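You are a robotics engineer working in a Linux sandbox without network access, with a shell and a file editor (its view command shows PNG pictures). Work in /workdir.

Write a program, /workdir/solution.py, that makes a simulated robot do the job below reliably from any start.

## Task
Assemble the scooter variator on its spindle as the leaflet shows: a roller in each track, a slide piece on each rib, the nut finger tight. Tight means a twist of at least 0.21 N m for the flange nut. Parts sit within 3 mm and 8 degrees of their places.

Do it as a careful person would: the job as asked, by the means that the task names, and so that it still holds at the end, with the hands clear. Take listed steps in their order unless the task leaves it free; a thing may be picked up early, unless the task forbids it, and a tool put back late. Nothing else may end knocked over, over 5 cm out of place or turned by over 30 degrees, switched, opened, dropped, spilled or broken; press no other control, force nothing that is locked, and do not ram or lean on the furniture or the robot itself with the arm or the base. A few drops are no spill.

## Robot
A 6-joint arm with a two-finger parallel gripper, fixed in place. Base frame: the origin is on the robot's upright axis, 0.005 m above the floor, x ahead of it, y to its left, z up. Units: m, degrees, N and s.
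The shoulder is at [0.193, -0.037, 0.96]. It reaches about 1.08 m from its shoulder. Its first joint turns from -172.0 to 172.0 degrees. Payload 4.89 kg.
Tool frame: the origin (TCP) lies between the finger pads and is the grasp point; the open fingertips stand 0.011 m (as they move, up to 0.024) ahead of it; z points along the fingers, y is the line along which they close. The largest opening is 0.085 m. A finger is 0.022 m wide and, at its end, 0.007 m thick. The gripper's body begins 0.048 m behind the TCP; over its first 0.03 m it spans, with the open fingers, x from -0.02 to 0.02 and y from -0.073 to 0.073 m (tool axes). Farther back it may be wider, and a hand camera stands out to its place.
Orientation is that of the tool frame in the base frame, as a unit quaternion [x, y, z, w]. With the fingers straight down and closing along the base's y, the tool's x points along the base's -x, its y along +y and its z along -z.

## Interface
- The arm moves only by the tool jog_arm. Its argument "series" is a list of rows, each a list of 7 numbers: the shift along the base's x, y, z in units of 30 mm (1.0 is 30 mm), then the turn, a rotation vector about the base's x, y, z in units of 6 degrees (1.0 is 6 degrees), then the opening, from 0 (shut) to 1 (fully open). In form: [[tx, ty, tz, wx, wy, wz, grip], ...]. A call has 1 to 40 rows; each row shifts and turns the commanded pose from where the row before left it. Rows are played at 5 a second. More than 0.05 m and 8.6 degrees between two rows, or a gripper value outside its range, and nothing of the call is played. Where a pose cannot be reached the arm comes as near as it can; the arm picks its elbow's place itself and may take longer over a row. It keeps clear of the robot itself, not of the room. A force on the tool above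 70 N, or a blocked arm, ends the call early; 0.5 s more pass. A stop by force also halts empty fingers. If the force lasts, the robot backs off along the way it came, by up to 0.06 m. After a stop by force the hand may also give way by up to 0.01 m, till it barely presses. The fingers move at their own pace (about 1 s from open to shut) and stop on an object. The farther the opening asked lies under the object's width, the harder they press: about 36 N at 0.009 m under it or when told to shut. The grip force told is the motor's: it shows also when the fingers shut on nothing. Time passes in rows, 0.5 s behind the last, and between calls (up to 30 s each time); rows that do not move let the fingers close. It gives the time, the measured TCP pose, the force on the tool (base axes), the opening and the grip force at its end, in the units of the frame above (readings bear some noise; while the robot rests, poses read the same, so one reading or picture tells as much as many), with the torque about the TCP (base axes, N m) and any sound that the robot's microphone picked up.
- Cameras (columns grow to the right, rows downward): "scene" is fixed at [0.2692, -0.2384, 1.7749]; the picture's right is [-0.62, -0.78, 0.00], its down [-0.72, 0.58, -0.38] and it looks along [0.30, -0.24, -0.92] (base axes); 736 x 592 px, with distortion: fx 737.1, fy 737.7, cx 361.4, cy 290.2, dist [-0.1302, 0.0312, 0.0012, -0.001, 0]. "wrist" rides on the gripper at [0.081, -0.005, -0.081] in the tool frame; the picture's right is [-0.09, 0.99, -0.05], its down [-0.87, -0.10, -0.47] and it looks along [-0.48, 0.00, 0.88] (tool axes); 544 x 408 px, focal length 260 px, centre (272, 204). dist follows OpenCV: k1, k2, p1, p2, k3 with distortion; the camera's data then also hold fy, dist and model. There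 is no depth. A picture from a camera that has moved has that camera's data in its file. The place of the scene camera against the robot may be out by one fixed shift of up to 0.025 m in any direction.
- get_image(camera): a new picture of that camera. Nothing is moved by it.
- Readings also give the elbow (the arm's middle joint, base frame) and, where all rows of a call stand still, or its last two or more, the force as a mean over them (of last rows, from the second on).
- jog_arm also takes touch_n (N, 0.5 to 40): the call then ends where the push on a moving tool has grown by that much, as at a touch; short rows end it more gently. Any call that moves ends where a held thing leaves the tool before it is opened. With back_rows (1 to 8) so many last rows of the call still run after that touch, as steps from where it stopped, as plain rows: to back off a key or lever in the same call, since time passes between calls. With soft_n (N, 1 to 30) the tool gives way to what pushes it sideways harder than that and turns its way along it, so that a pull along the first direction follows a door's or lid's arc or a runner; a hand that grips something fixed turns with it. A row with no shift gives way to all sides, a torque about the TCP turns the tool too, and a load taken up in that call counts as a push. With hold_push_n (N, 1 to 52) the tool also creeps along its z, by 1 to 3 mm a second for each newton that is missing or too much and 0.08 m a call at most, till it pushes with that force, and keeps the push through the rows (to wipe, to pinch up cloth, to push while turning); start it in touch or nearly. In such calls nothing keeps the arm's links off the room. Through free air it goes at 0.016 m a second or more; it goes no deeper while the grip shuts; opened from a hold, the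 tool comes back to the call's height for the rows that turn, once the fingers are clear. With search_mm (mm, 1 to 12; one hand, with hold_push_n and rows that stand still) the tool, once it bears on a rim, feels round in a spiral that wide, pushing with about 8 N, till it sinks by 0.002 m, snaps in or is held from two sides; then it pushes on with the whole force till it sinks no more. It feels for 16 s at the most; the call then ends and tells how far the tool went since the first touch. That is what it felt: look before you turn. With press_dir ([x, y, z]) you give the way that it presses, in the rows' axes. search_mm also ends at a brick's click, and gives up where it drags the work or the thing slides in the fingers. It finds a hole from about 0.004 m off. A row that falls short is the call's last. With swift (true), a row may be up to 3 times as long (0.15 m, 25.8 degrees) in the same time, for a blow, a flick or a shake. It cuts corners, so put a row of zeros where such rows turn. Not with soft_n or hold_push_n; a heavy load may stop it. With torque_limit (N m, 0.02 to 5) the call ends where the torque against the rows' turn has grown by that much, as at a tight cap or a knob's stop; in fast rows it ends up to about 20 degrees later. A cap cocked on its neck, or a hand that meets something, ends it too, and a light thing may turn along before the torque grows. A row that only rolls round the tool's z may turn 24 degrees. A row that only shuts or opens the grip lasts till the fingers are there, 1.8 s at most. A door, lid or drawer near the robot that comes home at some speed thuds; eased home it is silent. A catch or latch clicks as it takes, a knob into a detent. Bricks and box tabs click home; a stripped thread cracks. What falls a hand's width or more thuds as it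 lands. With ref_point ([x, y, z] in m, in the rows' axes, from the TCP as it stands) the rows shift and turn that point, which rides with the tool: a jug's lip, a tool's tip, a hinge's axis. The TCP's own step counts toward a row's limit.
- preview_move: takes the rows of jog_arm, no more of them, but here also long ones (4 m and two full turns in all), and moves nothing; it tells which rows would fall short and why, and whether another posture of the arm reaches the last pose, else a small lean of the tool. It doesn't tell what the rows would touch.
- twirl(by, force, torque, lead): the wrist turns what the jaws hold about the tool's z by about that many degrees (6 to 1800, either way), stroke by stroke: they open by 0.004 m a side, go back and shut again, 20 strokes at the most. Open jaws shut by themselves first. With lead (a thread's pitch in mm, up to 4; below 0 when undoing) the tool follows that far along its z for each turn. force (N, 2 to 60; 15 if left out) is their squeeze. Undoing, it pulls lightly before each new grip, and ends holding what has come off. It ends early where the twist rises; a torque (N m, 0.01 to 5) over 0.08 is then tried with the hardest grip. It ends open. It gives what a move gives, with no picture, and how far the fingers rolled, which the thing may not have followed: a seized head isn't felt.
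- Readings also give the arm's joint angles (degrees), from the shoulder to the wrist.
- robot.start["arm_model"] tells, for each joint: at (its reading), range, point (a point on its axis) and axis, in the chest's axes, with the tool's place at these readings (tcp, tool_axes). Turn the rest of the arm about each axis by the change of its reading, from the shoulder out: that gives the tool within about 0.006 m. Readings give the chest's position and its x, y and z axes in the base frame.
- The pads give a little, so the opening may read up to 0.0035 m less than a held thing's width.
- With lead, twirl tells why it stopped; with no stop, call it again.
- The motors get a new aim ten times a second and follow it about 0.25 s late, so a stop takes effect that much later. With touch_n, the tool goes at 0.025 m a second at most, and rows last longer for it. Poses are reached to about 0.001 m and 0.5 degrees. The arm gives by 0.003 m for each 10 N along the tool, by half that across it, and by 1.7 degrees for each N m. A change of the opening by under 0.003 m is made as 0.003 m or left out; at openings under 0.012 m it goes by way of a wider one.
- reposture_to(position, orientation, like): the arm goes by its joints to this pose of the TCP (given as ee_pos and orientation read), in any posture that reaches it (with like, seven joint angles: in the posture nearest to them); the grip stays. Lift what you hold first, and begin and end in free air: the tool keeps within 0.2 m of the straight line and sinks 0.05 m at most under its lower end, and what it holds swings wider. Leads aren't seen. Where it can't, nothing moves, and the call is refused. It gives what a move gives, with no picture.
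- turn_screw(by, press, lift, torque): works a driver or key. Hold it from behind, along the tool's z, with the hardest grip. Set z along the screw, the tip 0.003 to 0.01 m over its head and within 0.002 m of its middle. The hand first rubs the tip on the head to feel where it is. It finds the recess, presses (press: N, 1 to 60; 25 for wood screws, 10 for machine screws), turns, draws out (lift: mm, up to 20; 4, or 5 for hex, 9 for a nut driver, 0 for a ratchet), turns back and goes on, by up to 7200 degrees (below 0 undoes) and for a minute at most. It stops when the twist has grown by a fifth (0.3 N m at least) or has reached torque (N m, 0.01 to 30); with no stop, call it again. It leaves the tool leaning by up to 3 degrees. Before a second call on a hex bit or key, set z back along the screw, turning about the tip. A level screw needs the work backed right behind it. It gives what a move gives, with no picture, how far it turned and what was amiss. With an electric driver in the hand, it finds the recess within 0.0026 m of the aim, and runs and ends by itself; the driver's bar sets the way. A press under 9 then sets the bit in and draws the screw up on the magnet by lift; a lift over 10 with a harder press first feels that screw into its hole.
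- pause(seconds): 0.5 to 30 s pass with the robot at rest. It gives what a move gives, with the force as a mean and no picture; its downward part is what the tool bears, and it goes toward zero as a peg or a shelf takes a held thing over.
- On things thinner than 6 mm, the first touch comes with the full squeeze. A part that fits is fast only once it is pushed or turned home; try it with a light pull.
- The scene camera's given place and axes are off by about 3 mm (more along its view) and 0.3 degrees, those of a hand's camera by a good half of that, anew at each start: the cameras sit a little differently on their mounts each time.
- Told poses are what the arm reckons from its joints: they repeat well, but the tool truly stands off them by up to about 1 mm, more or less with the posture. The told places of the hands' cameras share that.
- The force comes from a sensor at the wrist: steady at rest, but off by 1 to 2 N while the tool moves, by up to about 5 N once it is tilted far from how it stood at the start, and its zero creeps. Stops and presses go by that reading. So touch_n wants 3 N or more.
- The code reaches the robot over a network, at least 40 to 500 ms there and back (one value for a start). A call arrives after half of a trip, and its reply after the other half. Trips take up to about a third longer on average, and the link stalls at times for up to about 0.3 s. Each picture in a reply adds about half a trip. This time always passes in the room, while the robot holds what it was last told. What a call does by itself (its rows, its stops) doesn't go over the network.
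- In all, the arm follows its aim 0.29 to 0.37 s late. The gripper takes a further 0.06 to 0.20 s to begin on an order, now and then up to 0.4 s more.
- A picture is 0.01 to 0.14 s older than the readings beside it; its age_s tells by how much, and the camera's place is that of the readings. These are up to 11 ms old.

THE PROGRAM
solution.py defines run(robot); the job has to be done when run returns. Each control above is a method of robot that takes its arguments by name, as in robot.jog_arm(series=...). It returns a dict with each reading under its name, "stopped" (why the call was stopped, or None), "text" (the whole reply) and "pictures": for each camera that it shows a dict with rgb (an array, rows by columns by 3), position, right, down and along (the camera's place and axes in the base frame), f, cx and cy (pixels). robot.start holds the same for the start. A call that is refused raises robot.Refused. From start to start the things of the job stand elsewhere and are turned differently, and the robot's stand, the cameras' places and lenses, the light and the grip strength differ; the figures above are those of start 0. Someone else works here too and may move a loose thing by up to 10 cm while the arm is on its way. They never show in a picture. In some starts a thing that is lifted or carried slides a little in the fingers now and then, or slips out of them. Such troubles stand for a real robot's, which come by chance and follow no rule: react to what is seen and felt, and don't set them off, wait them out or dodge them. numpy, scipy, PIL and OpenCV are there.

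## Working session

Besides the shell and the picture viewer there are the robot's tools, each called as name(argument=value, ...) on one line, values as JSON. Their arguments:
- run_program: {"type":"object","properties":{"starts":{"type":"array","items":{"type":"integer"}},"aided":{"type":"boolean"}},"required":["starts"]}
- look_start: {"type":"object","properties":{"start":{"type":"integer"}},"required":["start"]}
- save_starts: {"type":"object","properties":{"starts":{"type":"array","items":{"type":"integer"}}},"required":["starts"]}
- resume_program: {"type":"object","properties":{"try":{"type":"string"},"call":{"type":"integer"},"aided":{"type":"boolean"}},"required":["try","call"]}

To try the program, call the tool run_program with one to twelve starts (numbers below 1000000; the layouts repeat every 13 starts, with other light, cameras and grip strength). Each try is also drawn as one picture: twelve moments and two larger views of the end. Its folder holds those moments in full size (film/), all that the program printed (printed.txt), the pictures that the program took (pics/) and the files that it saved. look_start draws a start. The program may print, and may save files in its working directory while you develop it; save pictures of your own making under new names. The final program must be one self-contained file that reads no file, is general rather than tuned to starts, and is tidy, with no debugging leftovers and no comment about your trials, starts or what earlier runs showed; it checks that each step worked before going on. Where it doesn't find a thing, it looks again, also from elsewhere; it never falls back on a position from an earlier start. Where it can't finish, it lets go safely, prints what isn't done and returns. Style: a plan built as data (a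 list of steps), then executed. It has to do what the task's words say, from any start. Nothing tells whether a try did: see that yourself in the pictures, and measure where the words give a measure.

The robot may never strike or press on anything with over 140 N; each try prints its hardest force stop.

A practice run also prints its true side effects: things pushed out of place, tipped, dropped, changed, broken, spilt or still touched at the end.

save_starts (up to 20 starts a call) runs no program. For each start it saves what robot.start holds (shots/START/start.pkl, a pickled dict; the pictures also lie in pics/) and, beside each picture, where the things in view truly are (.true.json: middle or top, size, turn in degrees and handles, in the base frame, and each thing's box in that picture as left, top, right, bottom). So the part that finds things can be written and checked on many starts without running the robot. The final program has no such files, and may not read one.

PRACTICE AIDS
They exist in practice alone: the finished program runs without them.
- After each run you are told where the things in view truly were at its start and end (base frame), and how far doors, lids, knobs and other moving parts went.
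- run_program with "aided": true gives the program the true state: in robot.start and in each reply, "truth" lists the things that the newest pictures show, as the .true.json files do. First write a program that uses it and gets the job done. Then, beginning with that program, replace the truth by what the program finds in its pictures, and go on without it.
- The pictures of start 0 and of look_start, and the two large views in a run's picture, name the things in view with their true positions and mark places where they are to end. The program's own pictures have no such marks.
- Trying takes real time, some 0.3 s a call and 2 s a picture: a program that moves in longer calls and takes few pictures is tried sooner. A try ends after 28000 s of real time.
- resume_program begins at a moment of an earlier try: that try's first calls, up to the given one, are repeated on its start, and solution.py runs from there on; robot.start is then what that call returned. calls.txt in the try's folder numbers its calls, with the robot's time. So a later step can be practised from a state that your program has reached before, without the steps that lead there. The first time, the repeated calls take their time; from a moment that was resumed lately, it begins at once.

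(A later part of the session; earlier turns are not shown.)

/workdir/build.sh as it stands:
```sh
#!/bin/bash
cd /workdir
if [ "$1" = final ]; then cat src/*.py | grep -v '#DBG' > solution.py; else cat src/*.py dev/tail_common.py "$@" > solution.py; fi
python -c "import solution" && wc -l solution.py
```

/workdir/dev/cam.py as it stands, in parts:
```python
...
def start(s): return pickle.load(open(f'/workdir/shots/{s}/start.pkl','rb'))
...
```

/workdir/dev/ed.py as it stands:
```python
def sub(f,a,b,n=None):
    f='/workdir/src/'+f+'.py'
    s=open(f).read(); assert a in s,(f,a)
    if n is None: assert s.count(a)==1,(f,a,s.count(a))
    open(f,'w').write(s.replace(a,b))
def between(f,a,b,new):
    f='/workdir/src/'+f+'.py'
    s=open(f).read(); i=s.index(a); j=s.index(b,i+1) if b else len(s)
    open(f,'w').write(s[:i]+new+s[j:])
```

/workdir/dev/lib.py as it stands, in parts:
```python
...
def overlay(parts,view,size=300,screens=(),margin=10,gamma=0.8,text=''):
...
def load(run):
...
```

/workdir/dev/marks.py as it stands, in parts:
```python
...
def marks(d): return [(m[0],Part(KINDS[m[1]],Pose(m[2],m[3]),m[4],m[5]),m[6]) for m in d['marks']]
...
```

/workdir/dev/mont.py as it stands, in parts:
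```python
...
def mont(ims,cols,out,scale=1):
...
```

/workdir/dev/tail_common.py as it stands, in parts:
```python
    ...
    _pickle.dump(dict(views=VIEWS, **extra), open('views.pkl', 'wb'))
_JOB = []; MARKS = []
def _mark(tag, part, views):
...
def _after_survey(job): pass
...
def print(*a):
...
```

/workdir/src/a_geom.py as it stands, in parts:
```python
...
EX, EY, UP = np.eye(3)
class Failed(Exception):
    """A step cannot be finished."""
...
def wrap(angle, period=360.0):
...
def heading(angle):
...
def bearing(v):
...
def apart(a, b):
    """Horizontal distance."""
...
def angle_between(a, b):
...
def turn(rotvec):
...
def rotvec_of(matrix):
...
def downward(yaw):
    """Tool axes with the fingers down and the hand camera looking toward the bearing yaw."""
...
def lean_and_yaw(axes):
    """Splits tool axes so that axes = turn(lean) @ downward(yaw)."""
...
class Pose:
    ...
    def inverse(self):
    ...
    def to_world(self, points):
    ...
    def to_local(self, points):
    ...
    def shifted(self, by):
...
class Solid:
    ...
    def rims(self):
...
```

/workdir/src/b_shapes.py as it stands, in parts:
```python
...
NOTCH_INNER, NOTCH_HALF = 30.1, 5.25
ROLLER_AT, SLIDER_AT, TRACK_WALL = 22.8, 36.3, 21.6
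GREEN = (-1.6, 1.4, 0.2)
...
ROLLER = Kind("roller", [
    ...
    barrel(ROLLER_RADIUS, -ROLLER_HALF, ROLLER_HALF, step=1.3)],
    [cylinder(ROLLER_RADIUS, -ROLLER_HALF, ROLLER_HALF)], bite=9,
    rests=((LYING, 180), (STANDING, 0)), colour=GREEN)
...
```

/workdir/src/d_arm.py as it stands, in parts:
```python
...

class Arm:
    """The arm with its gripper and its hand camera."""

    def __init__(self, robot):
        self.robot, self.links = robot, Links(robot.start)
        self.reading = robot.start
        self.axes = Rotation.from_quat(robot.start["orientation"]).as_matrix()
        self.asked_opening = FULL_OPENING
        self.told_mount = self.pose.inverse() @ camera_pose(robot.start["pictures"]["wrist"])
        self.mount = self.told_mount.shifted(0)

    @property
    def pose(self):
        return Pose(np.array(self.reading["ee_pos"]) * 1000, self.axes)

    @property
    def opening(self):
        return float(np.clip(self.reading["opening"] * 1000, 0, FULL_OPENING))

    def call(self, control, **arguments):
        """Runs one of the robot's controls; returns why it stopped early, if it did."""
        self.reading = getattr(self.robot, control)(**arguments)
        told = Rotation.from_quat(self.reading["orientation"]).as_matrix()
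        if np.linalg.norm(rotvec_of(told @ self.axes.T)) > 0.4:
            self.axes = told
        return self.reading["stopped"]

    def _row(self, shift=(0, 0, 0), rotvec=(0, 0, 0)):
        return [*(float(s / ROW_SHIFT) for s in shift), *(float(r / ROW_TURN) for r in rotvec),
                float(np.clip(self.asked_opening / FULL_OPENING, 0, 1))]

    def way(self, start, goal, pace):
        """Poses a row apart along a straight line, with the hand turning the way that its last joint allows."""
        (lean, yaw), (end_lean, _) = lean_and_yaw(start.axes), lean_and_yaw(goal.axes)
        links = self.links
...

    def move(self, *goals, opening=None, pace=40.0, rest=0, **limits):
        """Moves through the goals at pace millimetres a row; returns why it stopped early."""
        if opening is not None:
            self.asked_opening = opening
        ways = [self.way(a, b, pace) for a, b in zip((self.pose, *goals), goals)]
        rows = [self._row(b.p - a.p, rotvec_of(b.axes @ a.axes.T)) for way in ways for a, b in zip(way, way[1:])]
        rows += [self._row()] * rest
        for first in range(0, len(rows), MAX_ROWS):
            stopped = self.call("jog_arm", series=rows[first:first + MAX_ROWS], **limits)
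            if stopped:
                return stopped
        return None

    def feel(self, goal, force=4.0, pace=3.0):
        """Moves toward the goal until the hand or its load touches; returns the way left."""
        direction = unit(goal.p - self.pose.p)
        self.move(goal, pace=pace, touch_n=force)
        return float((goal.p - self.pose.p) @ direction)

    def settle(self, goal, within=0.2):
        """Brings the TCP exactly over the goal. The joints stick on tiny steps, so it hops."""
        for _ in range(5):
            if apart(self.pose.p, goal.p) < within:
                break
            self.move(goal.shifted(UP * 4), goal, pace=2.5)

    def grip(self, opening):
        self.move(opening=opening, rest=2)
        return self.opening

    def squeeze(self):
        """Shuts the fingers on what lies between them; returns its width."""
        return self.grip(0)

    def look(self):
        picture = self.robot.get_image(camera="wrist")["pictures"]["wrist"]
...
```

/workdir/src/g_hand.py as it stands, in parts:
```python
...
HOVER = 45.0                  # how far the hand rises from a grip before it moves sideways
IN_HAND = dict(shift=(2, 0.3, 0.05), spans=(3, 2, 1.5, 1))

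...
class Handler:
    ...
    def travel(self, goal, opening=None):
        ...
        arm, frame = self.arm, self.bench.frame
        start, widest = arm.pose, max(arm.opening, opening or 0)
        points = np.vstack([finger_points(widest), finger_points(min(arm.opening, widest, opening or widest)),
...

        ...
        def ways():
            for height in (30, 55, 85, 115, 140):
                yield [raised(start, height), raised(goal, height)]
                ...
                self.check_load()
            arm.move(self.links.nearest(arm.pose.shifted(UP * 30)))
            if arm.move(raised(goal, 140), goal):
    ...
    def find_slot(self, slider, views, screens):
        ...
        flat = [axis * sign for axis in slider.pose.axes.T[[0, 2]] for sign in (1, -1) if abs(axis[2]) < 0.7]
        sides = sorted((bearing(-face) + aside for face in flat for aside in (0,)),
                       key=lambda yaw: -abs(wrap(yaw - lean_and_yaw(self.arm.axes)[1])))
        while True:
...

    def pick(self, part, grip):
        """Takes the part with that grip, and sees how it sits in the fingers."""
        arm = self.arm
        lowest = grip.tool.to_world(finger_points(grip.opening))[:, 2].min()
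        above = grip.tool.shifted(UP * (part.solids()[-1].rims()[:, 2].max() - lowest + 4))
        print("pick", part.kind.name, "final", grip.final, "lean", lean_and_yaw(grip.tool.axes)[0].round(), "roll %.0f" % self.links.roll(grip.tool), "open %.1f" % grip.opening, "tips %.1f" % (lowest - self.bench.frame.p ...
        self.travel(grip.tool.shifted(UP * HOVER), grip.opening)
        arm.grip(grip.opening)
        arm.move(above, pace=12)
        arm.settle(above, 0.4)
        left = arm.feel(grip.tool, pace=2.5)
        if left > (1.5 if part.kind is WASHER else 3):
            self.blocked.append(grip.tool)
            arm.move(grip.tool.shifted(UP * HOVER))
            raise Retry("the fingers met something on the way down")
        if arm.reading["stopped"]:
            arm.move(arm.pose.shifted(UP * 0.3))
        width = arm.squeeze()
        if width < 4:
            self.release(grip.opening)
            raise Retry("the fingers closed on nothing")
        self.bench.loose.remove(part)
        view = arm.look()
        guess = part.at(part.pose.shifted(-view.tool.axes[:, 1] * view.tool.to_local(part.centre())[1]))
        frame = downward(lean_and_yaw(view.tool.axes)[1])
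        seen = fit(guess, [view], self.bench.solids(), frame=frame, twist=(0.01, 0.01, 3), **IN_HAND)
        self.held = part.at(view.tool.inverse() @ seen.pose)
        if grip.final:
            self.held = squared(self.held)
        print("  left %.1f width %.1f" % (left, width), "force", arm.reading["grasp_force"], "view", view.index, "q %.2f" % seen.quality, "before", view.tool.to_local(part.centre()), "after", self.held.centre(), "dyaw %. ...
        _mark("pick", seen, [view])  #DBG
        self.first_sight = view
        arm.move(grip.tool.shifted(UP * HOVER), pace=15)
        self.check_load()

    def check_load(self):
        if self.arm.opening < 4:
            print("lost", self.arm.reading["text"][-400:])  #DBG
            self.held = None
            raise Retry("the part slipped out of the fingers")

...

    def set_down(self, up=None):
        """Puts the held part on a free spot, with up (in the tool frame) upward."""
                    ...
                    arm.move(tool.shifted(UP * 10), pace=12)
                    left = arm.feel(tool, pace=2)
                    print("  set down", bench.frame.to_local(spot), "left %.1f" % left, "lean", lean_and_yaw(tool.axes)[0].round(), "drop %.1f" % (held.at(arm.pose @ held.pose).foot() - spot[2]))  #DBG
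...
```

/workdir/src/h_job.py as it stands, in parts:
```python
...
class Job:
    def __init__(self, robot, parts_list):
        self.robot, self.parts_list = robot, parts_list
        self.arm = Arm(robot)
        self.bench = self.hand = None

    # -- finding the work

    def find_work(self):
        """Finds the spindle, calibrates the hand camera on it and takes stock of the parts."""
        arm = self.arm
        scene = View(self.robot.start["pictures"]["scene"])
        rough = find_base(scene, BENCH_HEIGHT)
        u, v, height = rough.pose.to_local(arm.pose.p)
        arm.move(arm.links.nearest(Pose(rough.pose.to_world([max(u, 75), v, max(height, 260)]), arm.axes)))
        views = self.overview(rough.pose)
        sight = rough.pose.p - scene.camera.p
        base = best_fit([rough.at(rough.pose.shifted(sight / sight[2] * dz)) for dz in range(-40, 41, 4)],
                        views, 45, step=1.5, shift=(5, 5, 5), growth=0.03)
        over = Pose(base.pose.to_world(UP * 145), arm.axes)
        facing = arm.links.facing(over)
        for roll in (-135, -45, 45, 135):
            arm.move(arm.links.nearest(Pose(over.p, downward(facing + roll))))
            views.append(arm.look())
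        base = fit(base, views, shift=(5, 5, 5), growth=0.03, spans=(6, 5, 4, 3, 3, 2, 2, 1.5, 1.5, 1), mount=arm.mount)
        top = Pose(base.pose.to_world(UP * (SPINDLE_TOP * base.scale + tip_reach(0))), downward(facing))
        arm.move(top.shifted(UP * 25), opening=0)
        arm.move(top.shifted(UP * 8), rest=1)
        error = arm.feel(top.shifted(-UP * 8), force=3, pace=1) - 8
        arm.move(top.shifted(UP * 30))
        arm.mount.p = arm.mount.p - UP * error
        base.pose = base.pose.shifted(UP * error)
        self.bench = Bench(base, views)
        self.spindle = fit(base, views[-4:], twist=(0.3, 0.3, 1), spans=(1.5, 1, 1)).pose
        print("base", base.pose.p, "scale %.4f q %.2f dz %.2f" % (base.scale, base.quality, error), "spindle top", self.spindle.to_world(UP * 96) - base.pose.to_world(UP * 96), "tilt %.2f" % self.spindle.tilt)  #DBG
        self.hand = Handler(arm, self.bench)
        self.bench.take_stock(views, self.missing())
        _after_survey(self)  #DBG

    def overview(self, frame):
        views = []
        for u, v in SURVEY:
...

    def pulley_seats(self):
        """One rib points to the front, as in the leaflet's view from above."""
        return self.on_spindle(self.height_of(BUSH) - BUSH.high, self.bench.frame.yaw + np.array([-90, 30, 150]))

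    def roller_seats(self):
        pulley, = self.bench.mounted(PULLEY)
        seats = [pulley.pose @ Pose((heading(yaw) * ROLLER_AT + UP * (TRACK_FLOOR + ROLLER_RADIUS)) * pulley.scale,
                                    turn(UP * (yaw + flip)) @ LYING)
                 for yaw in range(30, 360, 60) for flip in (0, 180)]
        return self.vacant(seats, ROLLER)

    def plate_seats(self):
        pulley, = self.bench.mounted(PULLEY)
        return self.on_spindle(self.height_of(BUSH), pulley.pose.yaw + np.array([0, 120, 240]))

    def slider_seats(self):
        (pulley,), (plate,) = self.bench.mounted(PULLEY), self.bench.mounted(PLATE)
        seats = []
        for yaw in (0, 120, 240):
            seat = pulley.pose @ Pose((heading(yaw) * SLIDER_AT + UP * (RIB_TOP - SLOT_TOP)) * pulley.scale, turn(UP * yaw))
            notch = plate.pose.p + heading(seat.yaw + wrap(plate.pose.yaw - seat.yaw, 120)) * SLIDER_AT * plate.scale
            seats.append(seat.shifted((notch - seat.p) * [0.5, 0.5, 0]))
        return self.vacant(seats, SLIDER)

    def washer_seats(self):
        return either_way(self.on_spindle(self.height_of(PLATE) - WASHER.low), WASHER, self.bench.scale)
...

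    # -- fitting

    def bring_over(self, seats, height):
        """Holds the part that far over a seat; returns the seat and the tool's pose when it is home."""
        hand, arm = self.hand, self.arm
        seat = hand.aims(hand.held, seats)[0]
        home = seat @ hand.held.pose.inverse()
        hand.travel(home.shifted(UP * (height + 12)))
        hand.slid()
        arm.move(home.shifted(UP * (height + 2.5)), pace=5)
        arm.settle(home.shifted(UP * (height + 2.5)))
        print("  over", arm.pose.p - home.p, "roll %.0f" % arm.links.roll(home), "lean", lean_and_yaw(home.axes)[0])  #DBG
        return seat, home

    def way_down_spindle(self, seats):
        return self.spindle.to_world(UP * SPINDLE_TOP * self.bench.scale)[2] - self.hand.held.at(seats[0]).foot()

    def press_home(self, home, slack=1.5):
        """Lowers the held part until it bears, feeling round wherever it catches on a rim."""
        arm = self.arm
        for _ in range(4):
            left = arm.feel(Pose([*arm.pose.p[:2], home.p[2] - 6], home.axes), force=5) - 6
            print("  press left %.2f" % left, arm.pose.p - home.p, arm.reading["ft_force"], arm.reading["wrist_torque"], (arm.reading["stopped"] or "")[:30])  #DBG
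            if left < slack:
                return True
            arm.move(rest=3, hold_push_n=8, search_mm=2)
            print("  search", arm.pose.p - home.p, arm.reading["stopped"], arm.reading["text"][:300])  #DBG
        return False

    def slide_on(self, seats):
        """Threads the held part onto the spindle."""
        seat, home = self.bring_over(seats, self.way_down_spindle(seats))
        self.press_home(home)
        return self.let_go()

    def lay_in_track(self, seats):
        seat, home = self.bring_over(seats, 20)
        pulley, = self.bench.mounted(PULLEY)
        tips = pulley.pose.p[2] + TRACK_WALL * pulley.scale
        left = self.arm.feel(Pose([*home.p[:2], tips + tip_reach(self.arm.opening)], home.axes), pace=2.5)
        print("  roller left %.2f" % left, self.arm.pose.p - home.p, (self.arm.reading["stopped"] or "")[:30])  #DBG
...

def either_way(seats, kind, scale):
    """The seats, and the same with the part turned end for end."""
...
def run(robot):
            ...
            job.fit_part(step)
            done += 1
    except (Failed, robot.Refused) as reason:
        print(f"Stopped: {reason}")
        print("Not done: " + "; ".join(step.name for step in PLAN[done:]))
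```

```bash
cd /workdir/dev && python - <<'E'
from ed import *
between('d_arm','class Arm:','    def _row(','''class Arm:
    """The arm with its gripper and its hand camera."""

    def __init__(self, robot):
        self.robot, self.links = robot, Links(robot.start)
        self.reading = robot.start
        self.aim, self.asked_opening = self.pose, FULL_OPENING
        self.told_mount = self.pose.inverse() @ camera_pose(robot.start["pictures"]["wrist"])
        self.mount = self.told_mount.shifted(0)

    @property
    def pose(self):
        return Pose(np.array(self.reading["ee_pos"]) * 1000,
                    Rotation.from_quat(self.reading["orientation"]).as_matrix())

    @property
    def opening(self):
        return float(np.clip(self.reading["opening"] * 1000, 0, FULL_OPENING))

    def call(self, control, aim=None, **arguments):
        """Runs one of the robot's controls; returns why it stopped early, if it did.

        The arm lands with some scatter round the commanded pose, so each reading corrects
        what is known of that pose only in part.
        """
        self.reading = getattr(self.robot, control)(**arguments)
        self.aim = self.pose
        if aim is not None and not self.reading["stopped"]:
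            shift, twist = self.aim.p - aim.p, rotvec_of(self.aim.axes @ aim.axes.T)
            if np.linalg.norm(shift) < 1.5 and np.linalg.norm(twist) < 1:
                self.aim = Pose(aim.p + 0.3 * shift, turn(0.3 * twist) @ aim.axes)
        return self.reading["stopped"]

''')
between('d_arm','    def move(','    def grip(','''    def move(self, *goals, opening=None, pace=40.0, rest=0, **limits):
        """Moves through the goals at pace millimetres a row; returns why it stopped early."""
        if opening is not None:
            self.asked_opening = opening
        poses = [self.aim]
        for goal in goals:
            poses += self.way(poses[-1], goal, pace)[1:]
        poses += poses[-1:] * rest
        for first in range(0, len(poses) - 1, MAX_ROWS):
            leg = poses[first:first + MAX_ROWS + 1]
            rows = [self._row(b.p - a.p, rotvec_of(b.axes @ a.axes.T)) for a, b in zip(leg, leg[1:])]
            stopped = self.call("jog_arm", leg[-1], series=rows, **limits)
            if stopped:
                return stopped
        return None

    def lower(self, height, force=4.0, pace=2.5):
        """Sinks to that height, or until the hand or its load touches; returns the way left."""
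        self.move(self.aim.shifted(UP * (height - self.aim.p[2])), pace=pace, touch_n=force)
        return float(self.pose.p[2] - height)

    def rise(self, by, pace=12.0):
        straight = self.aim.shifted(UP * min(by, 20))
        return self.move(straight, self.links.nearest(self.aim.shifted(UP * by)), pace=pace)

    def settle(self, goal, within=0.3):
        """Comes down to the goal, anew until the TCP stands exactly there."""
        self.move(goal, pace=6)
        for attempt in range(8):
            if apart(self.pose.p, goal.p) < within + 0.02 * attempt:
                break
            self.move(goal.shifted(UP * 2), goal, pace=3)
        _SETTLE.append((attempt, apart(self.pose.p, goal.p)))  #DBG

''')
sub('b_shapes','ROLLER_AT, SLIDER_AT, TRACK_WALL = 22.8, 36.3, 21.6','''ROLLER_AT, SLIDER_AT = 22.0, 36.6     # from the spindle's axis
RAMP_AT, RAMP_WALL = 28.0, 23.8       # where the fingers have room over a track, and how low they can go''')
sub('b_shapes','[cylinder(ROLLER_RADIUS, -ROLLER_HALF, ROLLER_HALF)], bite=9,','[cylinder(ROLLER_RADIUS, -ROLLER_HALF, ROLLER_HALF)], bite=7,')

# hand
sub('g_hand','for height in (30, 55, 85, 115, 140):','for height in (45, 65, 90, 115, 140):')
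sub('g_hand','start, widest = arm.pose, max','start, widest = arm.aim, max')
sub('g_hand','arm.move(self.links.nearest(arm.pose.shifted(UP * 30)))','arm.rise(30)')
sub('g_hand','''sorted((bearing(-face) + aside for face in flat for aside in (0,)),
                       key=lambda yaw: -abs(wrap(yaw - lean_and_yaw(self.arm.axes)[1])))''','''sorted((bearing(-face) for face in flat),
                       key=lambda yaw: -abs(wrap(yaw - lean_and_yaw(self.arm.aim.axes)[1])))''')
between('g_hand','    def pick(','    def set_down(','''    def pick(self, part, grip):
        """Takes the part with that grip, and sees how it sits in the fingers."""
        arm = self.arm
        lowest = grip.tool.to_world(finger_points(grip.opening))[:, 2].min()
        print("pick", part.kind.name, "final", grip.final, "lean", lean_and_yaw(grip.tool.axes)[0].round(), "roll %.0f" % self.links.roll(grip.tool), "open %.1f" % grip.opening, "tips %.1f" % (lowest - self.bench.frame.p[2]))  #DBG
        self.travel(grip.tool.shifted(UP * HOVER), grip.opening)
        arm.grip(grip.opening)
        arm.settle(grip.tool.shifted(UP * (part.solids()[-1].rims()[:, 2].max() - lowest + 4)), 0.5)
        left = arm.lower(grip.tool.p[2])
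        if left > (1.5 if part.kind is WASHER else 2.5):
            self.blocked.append(grip.tool)
            arm.rise(HOVER)
            raise Retry("the fingers met something on the way down")
        if arm.reading["stopped"]:
            arm.rise(0.3)
        width = arm.squeeze()
        if width < EMPTY:
            self.release(grip.opening)
            raise Retry("the fingers closed on nothing")
        self.bench.loose.remove(part)
        view = arm.look()
        guess = part.at(part.pose.shifted(-view.tool.axes[:, 1] * view.tool.to_local(part.centre())[1]))
        frame = downward(lean_and_yaw(view.tool.axes)[1])
        seen = fit(guess, [view], self.bench.solids(), (2, 0.3, 0.05), (0.01, 0.01, 3), frame=frame)
        self.held = part.at(view.tool.inverse() @ seen.pose)
        if grip.final:
            self.held = squared(self.held)
        print("  left %.1f width %.1f" % (left, width), "view", view.index, "q %.2f" % seen.quality, "before", view.tool.to_local(part.centre()), "after", self.held.centre(), "dyaw %.1f" % wrap(seen.pose.yaw - part.pose.yaw))  #DBG
        _mark("pick", seen, [view])  #DBG
        arm.rise(HOVER)
        self.check_load()

    def check_load(self):
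        if self.arm.opening < EMPTY:
            print("LOST", self.arm.reading["stopped"], self.arm.reading["clock"], self.bench.frame.to_local(self.arm.pose.p))  #DBG
            self.held = None
            raise Retry("the part slipped out of the fingers")

    def check_hold(self):
        """Looks whether the held part has slid in the fingers, and notes where it is; returns the view."""
        self.check_load()
        view = self.arm.look()
        before = self.held.at(view.tool @ self.held.pose)
        now = max((fit(before.at(before.pose.shifted(-UP * sunk)), [view], frame=view.tool.axes,
                       shift=(0.7, 0.2, 2), twist=(0.01, 3, 2)) for sunk in (0, 2.5, 5)),
                  key=lambda part: part.quality)
        moved = np.median(np.linalg.norm(view.project(now.hull()) - view.project(before.hull()), axis=1))
        slid = moved > 1.5 and now.quality > max(rate(before, [view]) + 0.08, GLIMPSED)
        print("  in hand", view.index, view.tool.to_local(now.centre()) - self.held.centre(), rotvec_of(now.pose.axes @ before.pose.axes.T) @ view.tool.axes, "q %.2f %.2f" % (rate(before, [view]), now.quality), "px %.1f open %.1f" % (moved, self.arm.opening), "SLID" if slid else "")  #DBG
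        _mark("hold", now, [view])  #DBG
        if slid:
            self.held = now.at(view.tool.inverse() @ now.pose)
        return view

    def release(self, opening=None, rise=HOVER):
        self.arm.grip(opening or self.arm.opening + 7)
        self.held = None
        self.arm.rise(rise)

''')
sub('g_hand','IN_HAND = dict(shift=(2, 0.3, 0.05), spans=(3, 2, 1.5, 1))','EMPTY = 2.0                   # the opening under which shut fingers hold nothing')
sub('g_hand','left = arm.feel(tool, pace=2)','left = arm.lower(tool.p[2], pace=2)')
E
sed -i 's/^_JOB = \[\]; MARKS = \[\]/_JOB = []; MARKS = []; _SETTLE = []/' tail_common.py
cat > t_stack.py <<'E'
from marks import *
d=load('009_start1'); M=marks(d); V=d['views']
pul=[m[1] for m in M if m[0]=='confirm' and m[1].kind is PULLEY][0].levelled()
pl=[m[1] for m in M if m[0]=='confirm' and m[1].kind is PLATE][0].levelled()
base=d['base']
pul=fit(pul,[V[20],V[21]],base.solids(),shift=(2,2,2))
print(base.pose.to_local(pul.pose.p)/base.scale,pul.quality,pul.pose.yaw)
ims=[]
for idx in ([25],[26,27],[31],[32,33],[39],[40,41],[45],[46,47],[51],[52,53],[57],[58,59],[65,66],[70],[71,72],[76],[77,78],[83],[84,85],[89],[90,91]):
    vs=[V[i] for i in idx]; t=time.time()
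    scr=base.solids()+(pl.solids() if idx[0]>64 else [])
    pul=best_fit([pul.turned(turn(UP*a)) for a in range(-8,9,2)],vs,1.2,scr,keep=2,shift=(1,1,0.01),twist=(0.01,0.01,3))
    s=f'{idx} {base.pose.to_local(pul.pose.p)} {pul.pose.yaw:.2f} q {pul.quality:.2f}'
    if idx[0]>64:
        pl=best_fit([pl.turned(turn(UP*a)) for a in range(-8,9,2)],vs,1.2,base.solids(),keep=2,shift=(1,1,0.01),twist=(0.01,0.01,3))
        s+=f' | {base.pose.to_local(pl.pose.p)} {pl.pose.yaw:.2f} q {pl.quality:.2f}'
    print(s,'%.2f'%(time.time()-t))
    if idx[0] in (25,39,57,70,76,83): ims.append(overlay([pul]+([pl] if idx[0]>64 else []),vs[0],520,scr))
mont(ims,3,'/workdir/v/a.png')
E
python t_stack.py
```

```text
[ 0.72 -0.8  38.42] 0.8276653174392479 51.37487358991069
[25] [ 0.58 -0.7  37.36] 51.27 q 0.83 0.12
[26, 27] [-0.83 -0.06 37.36] 52.46 q 0.80 0.23
[31] [-0.72 -0.41 37.36] 52.26 q 0.81 0.11
[32, 33] [-0.67 -1.05 37.35] 48.29 q 0.74 0.23
[39] [-0.63 -0.74 37.35] 48.28 q 0.76 0.11
[40, 41] [ 0.61 -0.08 37.35] 45.17 q 0.74 0.24
[45] [ 0.69  0.01 37.35] 45.25 q 0.81 0.11
[46, 47] [-0.21 -0.94 37.35] 49.41 q 0.75 0.22
[51] [-0.04 -1.27 37.35] 49.43 q 0.77 0.11
[52, 53] [-0.98 -0.31 37.35] 48.44 q 0.76 0.23
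[57] [-1.29 -0.09 37.35] 48.42 q 0.76 0.11
[58, 59] [ 0.23  0.63 37.34] 50.95 q 0.75 0.23
[65, 66] [ 0.06  1.04 37.34] 51.08 q 0.73 | [ 0.19  0.69 68.77] 49.98 q 0.83 0.32
[70] [ 0.11  0.91 37.34] 50.80 q 0.73 | [ 0.1  -0.08 68.77] 50.03 q 0.72 0.15
[71, 72] [-0.24  1.37 37.34] 51.11 q 0.67 | [ 0.01  0.89 68.77] 50.67 q 0.78 0.32
[76] [-0.11  1.5  37.34] 50.94 q 0.73 | [-0.01  0.77 68.77] 50.49 q 0.80 0.16
[77, 78] [-0.    0.98 37.34] 51.43 q 0.59 | [ 0.1   0.41 68.77] 50.74 q 0.68 0.32
[83] [-0.11  0.95 37.34] 42.55 q 0.60 | [-0.15  0.45 68.77] 50.92 q 0.67 0.17
[84, 85] [-0.01  0.84 37.34] 44.36 q 0.61 | [-0.3   0.71 68.77] 50.09 q 0.72 0.33
[89] [-0.13  0.89 37.34] 42.65 q 0.65 | [-0.16  0.62 68.77] 48.23 q 0.58 0.17
[90, 91] [-0.15  0.89 37.34] 43.36 q 0.54 | [-0.09  0.7  68.77] 49.82 q 0.66 0.33
```

View /workdir/v/a.png

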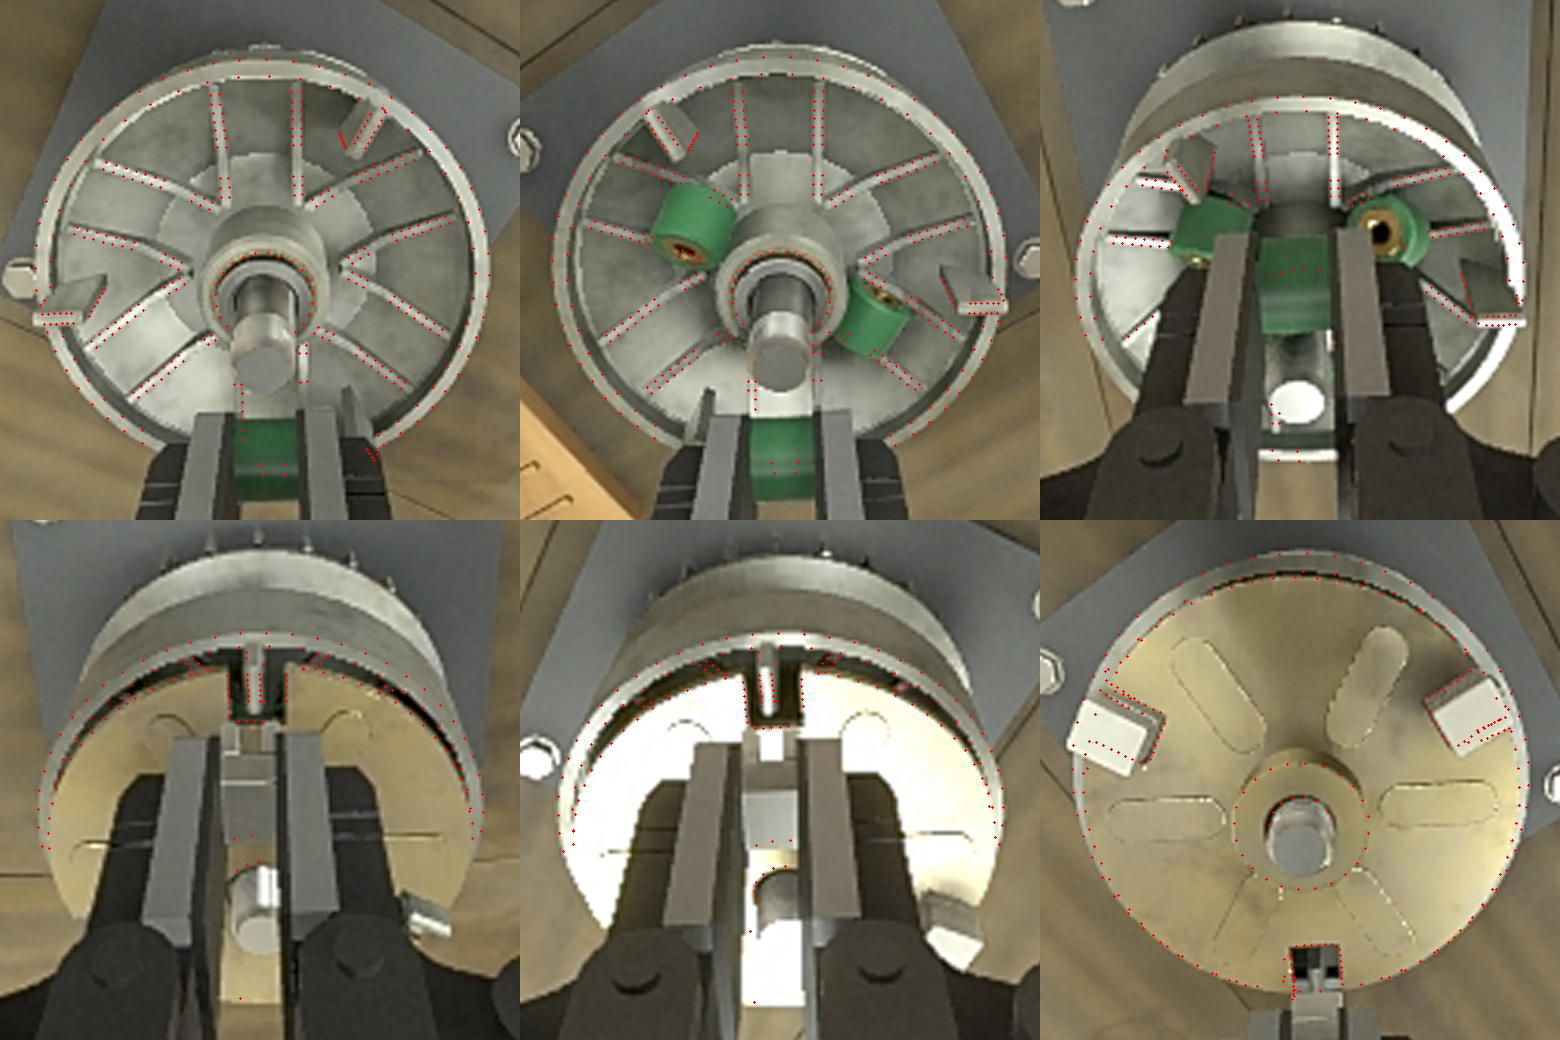

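```bash
cd /workdir/dev && python - <<'E'
from ed import *
between('h_job','    def __init__(self, robot, parts_list):','    def overview(','''    def __init__(self, robot, parts_list):
        self.robot, self.parts_list = robot, parts_list
        self.arm = Arm(robot)
        self.bench = self.hand = self.spindle = None

    # -- finding the work

    def find_work(self):
        """Finds the spindle, calibrates the hand camera on it and takes stock of the parts."""
        arm = self.arm
        base, views = self.find_spindle()
        over = base.pose.to_world(UP * 145)
        facing = arm.links.facing(Pose(over, arm.aim.axes))
        for roll in (-135, -45, 45, 135):
            arm.move(arm.links.nearest(Pose(over, downward(facing + roll))))
            views.append(arm.look())
        base = fit(base, views, shift=(5, 5, 5), growth=0.03, mount=arm.mount,
                   spans=(6, 5, 4, 3, 3, 2, 2, 1.5, 1.5, 1))
        error = self.touch_spindle(base, facing)
        arm.mount.p = arm.mount.p - UP * error
        base.pose = base.pose.shifted(UP * error)
        self.spindle = fit(base, views[-4:], twist=(0.3, 0.3, 1), spans=(1.5, 1, 1)).pose
        print("base", base.pose.p, "scale %.4f q %.2f dz %.2f" % (base.scale, base.quality, error), "spindle top", self.spindle.to_world(UP * 96) - base.pose.to_world(UP * 96), "tilt %.2f" % self.spindle.tilt)  #DBG
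        self.bench = Bench(base, views)
        self.hand = Handler(arm, self.bench)
        self.bench.take_stock(views, self.missing())
        _after_survey(self)  #DBG

    def find_spindle(self):
        """The spindle base, roughly from the scene camera and then from the hand's, with those views."""
        arm, home = self.arm, self.arm.aim
        for lift in (0, 60, 120):
            arm.move(arm.links.nearest(Pose([*arm.aim.p[:2], home.p[2]], arm.aim.axes)), home.shifted(UP * lift))
            scene = View(self.robot.get_image(camera="scene")["pictures"]["scene"])
            rough = find_base(scene, BENCH_HEIGHT)
            print("rough q %.2f" % rough.quality)  #DBG
            if rough.quality < 0.3:
                continue
            u, v, height = rough.pose.to_local(home.p)
            arm.move(arm.links.nearest(Pose(rough.pose.to_world([max(u, 75), v, max(height, 260)]), home.axes)))
            views = self.overview(rough.pose)
            sight = rough.pose.p - scene.camera.p
            base = best_fit([rough.at(rough.pose.shifted(sight / sight[2] * dz)) for dz in range(-40, 41, 4)],
                            views, 45, step=1.5, shift=(5, 5, 5), growth=0.03)
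            if base.quality > 0.25:
                return base, views
        raise Failed("the spindle was not found")

    def touch_spindle(self, base, yaw):
        """How much higher the spindle's end is to the touch than it looks."""
        arm = self.arm
        top = Pose(base.pose.to_world(UP * (SPINDLE_TOP * base.scale + tip_reach(0))), downward(yaw))
        arm.move(top.shifted(UP * 25), opening=0)
        arm.move(top.shifted(UP * 8), rest=1)
        error = arm.lower(top.p[2] - 10, force=3, pace=1) - 10
        touched = arm.reading["stopped"]
        arm.rise(30)
        if not touched:
            raise Failed("the spindle is not where it was seen")
        return error

''')
between('h_job','    def pulley_seats(','    def plate_seats(','''    def pulley_seats(self):
        return self.on_spindle(self.height_of(BUSH) - BUSH.high, self.rib_bearing() + np.array([0, 120, 240]))

    def rib_bearing(self):
        """One rib points to the front, as in the leaflet's view from above."""
        return self.bench.frame.yaw - 90

    def roller_seats(self):
        pulley, = self.bench.mounted(PULLEY)
        seats = [pulley.pose @ Pose((heading(yaw) * ROLLER_AT + UP * (TRACK_FLOOR + ROLLER_RADIUS)) * pulley.scale,
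                                    turn(UP * (yaw + flip)) @ LYING)
                 for yaw in range(30, 360, 60) for flip in (0, 180)]
        return self.vacant(seats, ROLLER)

''')
between('h_job','    def slider_seats(','    def washer_seats(','''    def slider_seats(self):
        pulley, = self.bench.mounted(PULLEY)
        seats = [pulley.pose @ Pose((heading(yaw) * SLIDER_AT + UP * (RIB_TOP - SLOT_TOP)) * pulley.scale, turn(UP * yaw))
                 for yaw in (0, 120, 240)]
        return self.vacant(seats, SLIDER)

''')
between('h_job','    # -- fitting','def either_way(','''    # -- fitting

    def follow_stack(self, views, screens=()):
        """Measures anew where the pulley and the plate are: they turn freely and have play."""
        bench = self.bench
        for part in bench.mounted(PLATE) + bench.mounted(PULLEY):
            turns = range(-12, 13, 2)
            if part.kind is PULLEY and bench.mounted(SLIDER):
                turns = [wrap(bench.mounted(PLATE)[0].pose.yaw - part.pose.yaw, 120)]
            above = [bench.base] + bench.fitted[bench.fitted.index(part) + 1:]
            seen = best_fit([part.turned(turn(UP * by)) for by in turns], views, 1.2,
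                            [*screens, *(solid for other in above for solid in other.solids())],
                            keep=2, shift=(1, 1, 0.01), twist=(0.01, 0.01, 3))
            print("    ", part.kind.name[-6:], self.spindle.to_local(seen.pose.p)[:2], "%.1f" % wrap(seen.pose.yaw - self.rib_bearing(), 120), "q %.2f" % seen.quality)  #DBG
            if seen.quality > GLIMPSED:
                part.pose = seen.pose

    def true_up(self, play):
        """Turns and centres the pulley by its hub, if it has wandered."""
        arm, (pulley,) = self.arm, self.bench.mounted(PULLEY)
        offset = self.spindle.to_local(pulley.pose.p) * [1, 1, 0] @ self.spindle.axes.T
        twist = wrap(pulley.pose.yaw - self.rib_bearing(), 120)
        if abs(twist) < 3.5 and np.linalg.norm(offset) < play:
            return
        print("true up", offset, "%.1f" % twist)  #DBG
        width, facing = 2 * HUB_RADIUS * pulley.scale, arm.links.facing(Pose(pulley.pose.p, downward(0)))
        yaw = facing + wrap(bearing(offset) + 90 - facing, 180)
        hub = pulley.pose.to_world(UP * (HUB_TOP * pulley.scale - 4 + tip_reach(width))) - offset
        self.hand.travel(Pose(hub + UP * HOVER, downward(yaw)), width + 9)
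        arm.settle(Pose(hub + UP * 7, downward(yaw)))
        if arm.lower(hub[2]) < 1.5:
            arm.squeeze()
            arm.move(Pose(arm.aim.p, downward(yaw - twist)), pace=1)
        self.hand.release(width + 9)
        self.follow_stack([arm.look()])

    def hover(self, seats, tool_for, height):
        """Brings the held part that far over a seat, and sees how both stand there; returns the seat."""
        hand = self.hand
        seat = next(iter(hand.aims(hand.held, seats())), None)
        if seat is None:
            raise Retry("no seat can be reached with this grip")
        hand.travel(tool_for(seat).shifted(UP * (height + 12)))
        view = hand.check_hold()
        self.follow_stack([view], hand.held.at(view.tool @ hand.held.pose).solids())
        seat = min(seats(), key=lambda other: np.linalg.norm(other.p - seat.p) + np.linalg.norm(other.axes - seat.axes))
        if angle_between(tool_for(seat).axes[:, 2], -UP) > 12:
            raise Retry("the part has turned in the fingers")
        return seat

    def tool_at(self, seat):
        """The tool's pose when the held part is in the seat."""
        return seat @ self.hand.held.pose.inverse()

    def over_spindle(self, seats):
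        """Holds the part just over the spindle's end; returns its seat."""
        top = self.spindle.to_world(UP * SPINDLE_TOP * self.bench.scale)
        way = top[2] - self.hand.held.at(seats()[0]).foot()
        seat = self.hover(seats, self.tool_at, way)
        self.arm.settle(self.tool_at(seat).shifted([*(top - seat.p)[:2], way + 3]), 0.4)
        print("  over", self.arm.pose.p - self.tool_at(seat).p, "roll %.0f" % self.arm.links.roll(self.arm.pose), "lean", lean_and_yaw(self.tool_at(seat).axes)[0])  #DBG
        return seat

    def bear_down(self, seat, force=4.0):
        """Lowers the held part until it bears; returns how far it still is from the seat."""
        left = self.arm.lower(self.tool_at(seat).p[2] - 4, force) - 4
        self.hand.check_load()
        print("  bears, left %.2f" % left, (self.arm.pose.p - self.tool_at(seat).p) @ seat.axes, (self.arm.reading["stopped"] or "")[:30])  #DBG
        return left

    def slide_on(self, seats):
        """Threads the held part onto the spindle, feeling round wherever it catches on a rim."""
        seat = self.over_spindle(seats)
        for _ in range(4):
            if self.bear_down(seat) < (10 if self.hand.held.kind in (BUSH, PULLEY) else 3.5):
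                return self.let_go(seat)
            self.arm.move(rest=3, hold_push_n=8, search_mm=3)
            print("  search", self.arm.pose.p - self.tool_at(seat).p, self.arm.reading["stopped"])  #DBG
            self.hand.check_hold()
        self.arm.rise(self.way_clear() + 25)
        raise Retry("the part did not go down the spindle")

    def lay_in_track(self, seats):
        """Lowers the roller between the walls of a track's ramp, from where it rolls home."""
        arm, scale = self.arm, self.bench.scale

        def tool_for(seat):
            pulley, = self.bench.mounted(PULLEY)
            ramp = pulley.pose.p + (heading(bearing(seat.p - pulley.pose.p)) * RAMP_AT + UP * RAMP_WALL) * scale
            axes = seat.axes @ squared(self.hand.held).pose.axes.T
            return Pose(ramp + UP * tip_reach(arm.opening), axes)

        seat = self.hover(seats, tool_for, 14)
        tool = tool_for(seat)
        for aside in (0, 0.6, -0.6, 0, 1.2, -1.2):
            arm.settle(tool.shifted(UP * 8 + tool.axes[:, 1] * aside))
            left = arm.lower(tool.p[2], force=3, pace=2)
            self.hand.check_load()
            print("  roller left %.2f" % left, (arm.pose.p - tool.p) @ tool.axes, (arm.reading["stopped"] or "")[:30], "roll %.0f" % arm.links.roll(tool))  #DBG
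            sunk = self.hand.held.centre()[2] - tip_reach(arm.opening) - (ROLLER_RADIUS - ROLLER.bite) * scale
            if left < 1.8 + max(0, sunk - 1.5):
                return self.let_go(seat, 3.5)
            arm.rise(8 - left)
            self.hand.check_hold()
        arm.rise(self.way_clear())
        raise Retry("the roller did not go into its track")

    def set_on_rib(self, seats):
        """Sets the slide piece astride its rib, and leads it from there into the plate's notch."""
        arm, scale = self.arm, self.bench.scale
        entry = (SLIDER_HALF[2] + SLOT_TOP) * scale
        seat = self.hover(seats, self.tool_at, entry)
        plate, = self.bench.mounted(PLATE)
        notch = plate.pose.p + heading(seat.yaw + wrap(plate.pose.yaw - seat.yaw, 120)) * SLIDER_AT * scale
        out, across, _ = seat.to_local(notch)
        print("  notch off %.2f %.2f" % (out, across))  #DBG
        left = entry + 2
        for x, y in ((0, np.clip(across / 2, -0.2, 0.2)), (0, across), (0.6, across / 2), (-0.6, across / 2),
                     (0, across / 2 + 0.6), (0, across / 2 - 0.6), (1.2, across / 2), (-1.2, across / 2)):
            arm.settle(self.tool_at(seat).shifted(seat.axes @ [out / 2 + x, y, left + 1]), 0.25)
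            left = self.bear_down(seat, 3)
            if left < 2.2:
                return self.let_go(seat)
            arm.rise(1)
            self.hand.check_hold()
        arm.rise(self.way_clear())
        raise Retry("the slide piece did not go onto its rib")

    def screw_on(self, seats):
        """Runs the nut down the thread and tightens it."""
        arm = self.arm
        seat = self.over_spindle(seats)
        self.bear_down(seat)
        for _ in range(6):
            stopped = arm.call("twirl", by=1800, force=15, torque=NUT_TORQUE, lead=NUT_PITCH)
            print("  twirl", arm.pose.p - self.tool_at(seat).p, stopped, arm.reading["fingers rolled"], arm.reading["wrist_torque"], arm.reading.get("sound"))  #DBG
            arm.asked_opening = arm.opening
            if stopped:
                break
        return self.let_go(seat)

    def way_clear(self):
        """How far the hand has to rise for the fingertips to clear the spindle."""
        return max(25, self.spindle.to_world(UP * (SPINDLE_TOP * self.bench.scale + 42))[2] - self.arm.aim.p[2])

    def let_go(self, seat, gap=7):
        self.hand.release(self.arm.opening + gap, self.way_clear())
        return seat

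    def confirm(self, kind, seat):
        """Looks whether such a part sits in the seat, and if so counts it as fitted."""
        bench = self.bench
        part = Part(kind, seat, bench.scale)
        yaw = lean_and_yaw(self.arm.aim.axes)[1]
        if kind is ROLLER:
            yaw = bearing(seat.p - self.spindle.p)
            yaw = min(yaw + 60, yaw - 60, key=lambda a: abs(self.arm.links.roll(Pose(seat.p, downward(a)))))
        views = self.hand.look_closely(part, yaw, (30, 0))
        screens = bench.base.solids()
        guesses = [part.turned(turn(UP * by)) for by in (range(0, 60, 10) if kind is NUT else (0,))]
        seen = best_fit(guesses, views, 3, screens, **LOOSE)
        self.follow_stack(views, seen.solids())
        off, lean = seen.centre() - part.centre(), angle_between(seen.pose.axes[:, 2], seat.axes[:, 2])
        seated = seen.quality > 0.5 and apart(seen.centre(), part.centre()) < 3 and abs(off[2]) < 2.2 and lean < 8
        print("  confirm", "OK" if seated else "BAD", [v.index for v in views], "q %.2f" % seen.quality, off, "lean %.1f" % lean, "r %.1f z %.1f" % (apart(self.spindle.p, seen.pose.p) / bench.scale, self.spindle.to_local(seen.pose.p)[2] / bench.scale), "t", self.arm.reading["clock"])  #DBG
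        _mark("confirm", seen, views)  #DBG
        if seated:
            bench.fitted.append(fit(seen.levelled(), views, screens, spans=(1.5, 1, 1)))
        return seated

    def fit_part(self, step):
        def seats():
            return step.seats(self)

        for _ in range(4):
            if step.kind in (ROLLER, PLATE):
                self.true_up(0.6 if step.kind is PLATE else 3)
            try:
                self.fetch(step.kind, seats())
                if self.confirm(step.kind, step.method(self, seats)):
                    return
                raise Failed("it is not in its seat")
            except Retry as reason:
                print(f"{step.name}: {reason}; trying again")
                if self.hand.held:
                    self.hand.set_down()
                else:
                    self.look_again()
        raise Failed("it did not go in")

    def withdraw(self):
        """Puts down whatever is still held, and takes the hand away from the work."""
        hand, frame = self.hand, self.bench.frame
        if hand.held:
            hand.set_down()
        hand.travel(hand.links.nearest(Pose(frame.to_world([75, -150, 215]), self.arm.aim.axes)), FULL_OPENING)


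''')
sub('h_job','''            done += 1
''','''            done += 1
        job.withdraw()
''')
E
cd /workdir && ./build.sh
```

```text
1765 solution.py
```

run_program(starts=[1,3], aided=true)

```text
start 1: the program ran to its end; ended at 234 s after 168 calls; force stops 0; side effects: none; picture: runs/011_start1/film.png
truly, at the start (base frame, m): steel drive bush middle [0.787, -0.077, 0.764], turned 10.0 degrees; sliding pulley middle [0.686, 0.299, 0.766], turned 136.0 degrees; green roller middle [0.869, 0.126, 0.755], turned 58.0 degrees; green roller middle [0.666, 0.2, 0.755], turned 177.0 degrees; green roller middle [0.698, -0.173, 0.755], turned 112.0 degrees; green roller middle [0.568, 0.05, 0.755], turned -171.0 degrees; green roller middle [0.758, -0.112, 0.755], turned -134.0 degrees; green roller middle [0.843, 0.051, 0.755], turned 169.0 degrees; gold ramp plate middle [0.835, 0.359, 0.754], turned 45.0 degrees; white slide piece middle [0.653, -0.061, 0.765], turned -161.0 degrees; white slide piece middle [0.545, -0.018, 0.755], turned 156.0 degrees; white slide piece middle [0.599, 0.316, 0.755], turned 56.0 degrees; black thrust washer middle [0.695, -0.035, 0.762], turned -109.0 degrees; flange nut middle [0.643, 0.421, 0.753], turned 150.0 degrees
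truly, at the end (base frame, m): steel drive bush middle [0.746, 0.184, 0.801], turned 22.0 degrees; sliding pulley middle [0.746, 0.185, 0.803], turned 149.0 degrees; green roller middle [0.764, 0.195, 0.804], turned 44.0 degrees; green roller middle [0.666, 0.2, 0.755], turned 177.0 degrees; green roller middle [0.568, 0.05, 0.755], turned -171.0 degrees; green roller middle [0.758, -0.112, 0.755], turned -134.0 degrees; green roller middle [0.843, 0.051, 0.755], turned 169.0 degrees; gold ramp plate middle [0.835, 0.359, 0.754], turned 45.0 degrees; white slide piece middle [0.653, -0.061, 0.765], turned -161.0 degrees; white slide piece middle [0.545, -0.018, 0.755], turned 156.0 degrees; white slide piece middle [0.599, 0.316, 0.755], turned 56.0 degrees; black thrust washer middle [0.695, -0.035, 0.762], turned -109.0 degrees; flange nut middle [0.643, 0.421, 0.753], turned 150.0 degrees; scooter variator leaflet middle [0.992, 0.084, 0.878], turned -99.0 degrees
roller 1 into a track: the roller did not go into its track; trying again
Stopped: it is not in its seat

start 3: the program ran to its end; ended at 536 s after 341 calls; force stops 0; side effects: none; picture: runs/011_start3/film.png
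truly, at the start (base frame, m): steel drive bush middle [0.696, 0.168, 0.761], turned -45.0 degrees; sliding pulley middle [0.629, 0.222, 0.764], turned 151.0 degrees; green roller middle [0.719, -0.013, 0.762], turned 49.0 degrees; green roller middle [0.62, -0.136, 0.752], turned -49.0 degrees; green roller middle [0.703, -0.156, 0.752], turned -19.0 degrees; green roller middle [0.872, -0.157, 0.752], turned 28.0 degrees; green roller middle [0.874, 0.196, 0.752], turned -44.0 degrees; green roller middle [0.686, 0.068, 0.752], turned 174.0 degrees; gold ramp plate middle [0.855, 0.305, 0.751], turned 137.0 degrees; white slide piece middle [0.658, 0.134, 0.752], turned -35.0 degrees; white slide piece middle [0.78, 0.254, 0.752], turned 41.0 degrees; white slide piece middle [0.917, 0.156, 0.752], turned 104.0 degrees; black thrust washer middle [0.714, -0.102, 0.757], turned -87.0 degrees; flange nut middle [0.612, 0.083, 0.75], turned -162.0 degrees
truly, at the end (base frame, m): steel drive bush middle [0.782, 0.136, 0.801], turned -33.0 degrees; sliding pulley middle [0.783, 0.136, 0.803], turned 152.0 degrees; green roller middle [0.719, -0.013, 0.762], turned 49.0 degrees; green roller middle [0.874, 0.196, 0.752], turned -44.0 degrees; green roller middle [0.898, 0.1, 0.752], turned -154.0 degrees; gold ramp plate middle [0.855, 0.305, 0.751], turned 137.0 degrees; white slide piece middle [0.658, 0.134, 0.752], turned -35.0 degrees; white slide piece middle [0.78, 0.254, 0.752], turned 41.0 degrees; white slide piece middle [0.917, 0.156, 0.752], turned 104.0 degrees; flange nut middle [0.612, 0.083, 0.75], turned -162.0 degrees; scooter variator leaflet middle [1.055, 0.072, 0.878], turned -105.0 degrees
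roller 1 into a track: the roller did not go into its track; trying again
roller 1 into a track: the roller did not go into its track; trying again
roller 1 into a track: the roller did not go into its track; trying again
roller 1 into a track: the roller did not go into its track; trying again
Stopped: it did not go in
```

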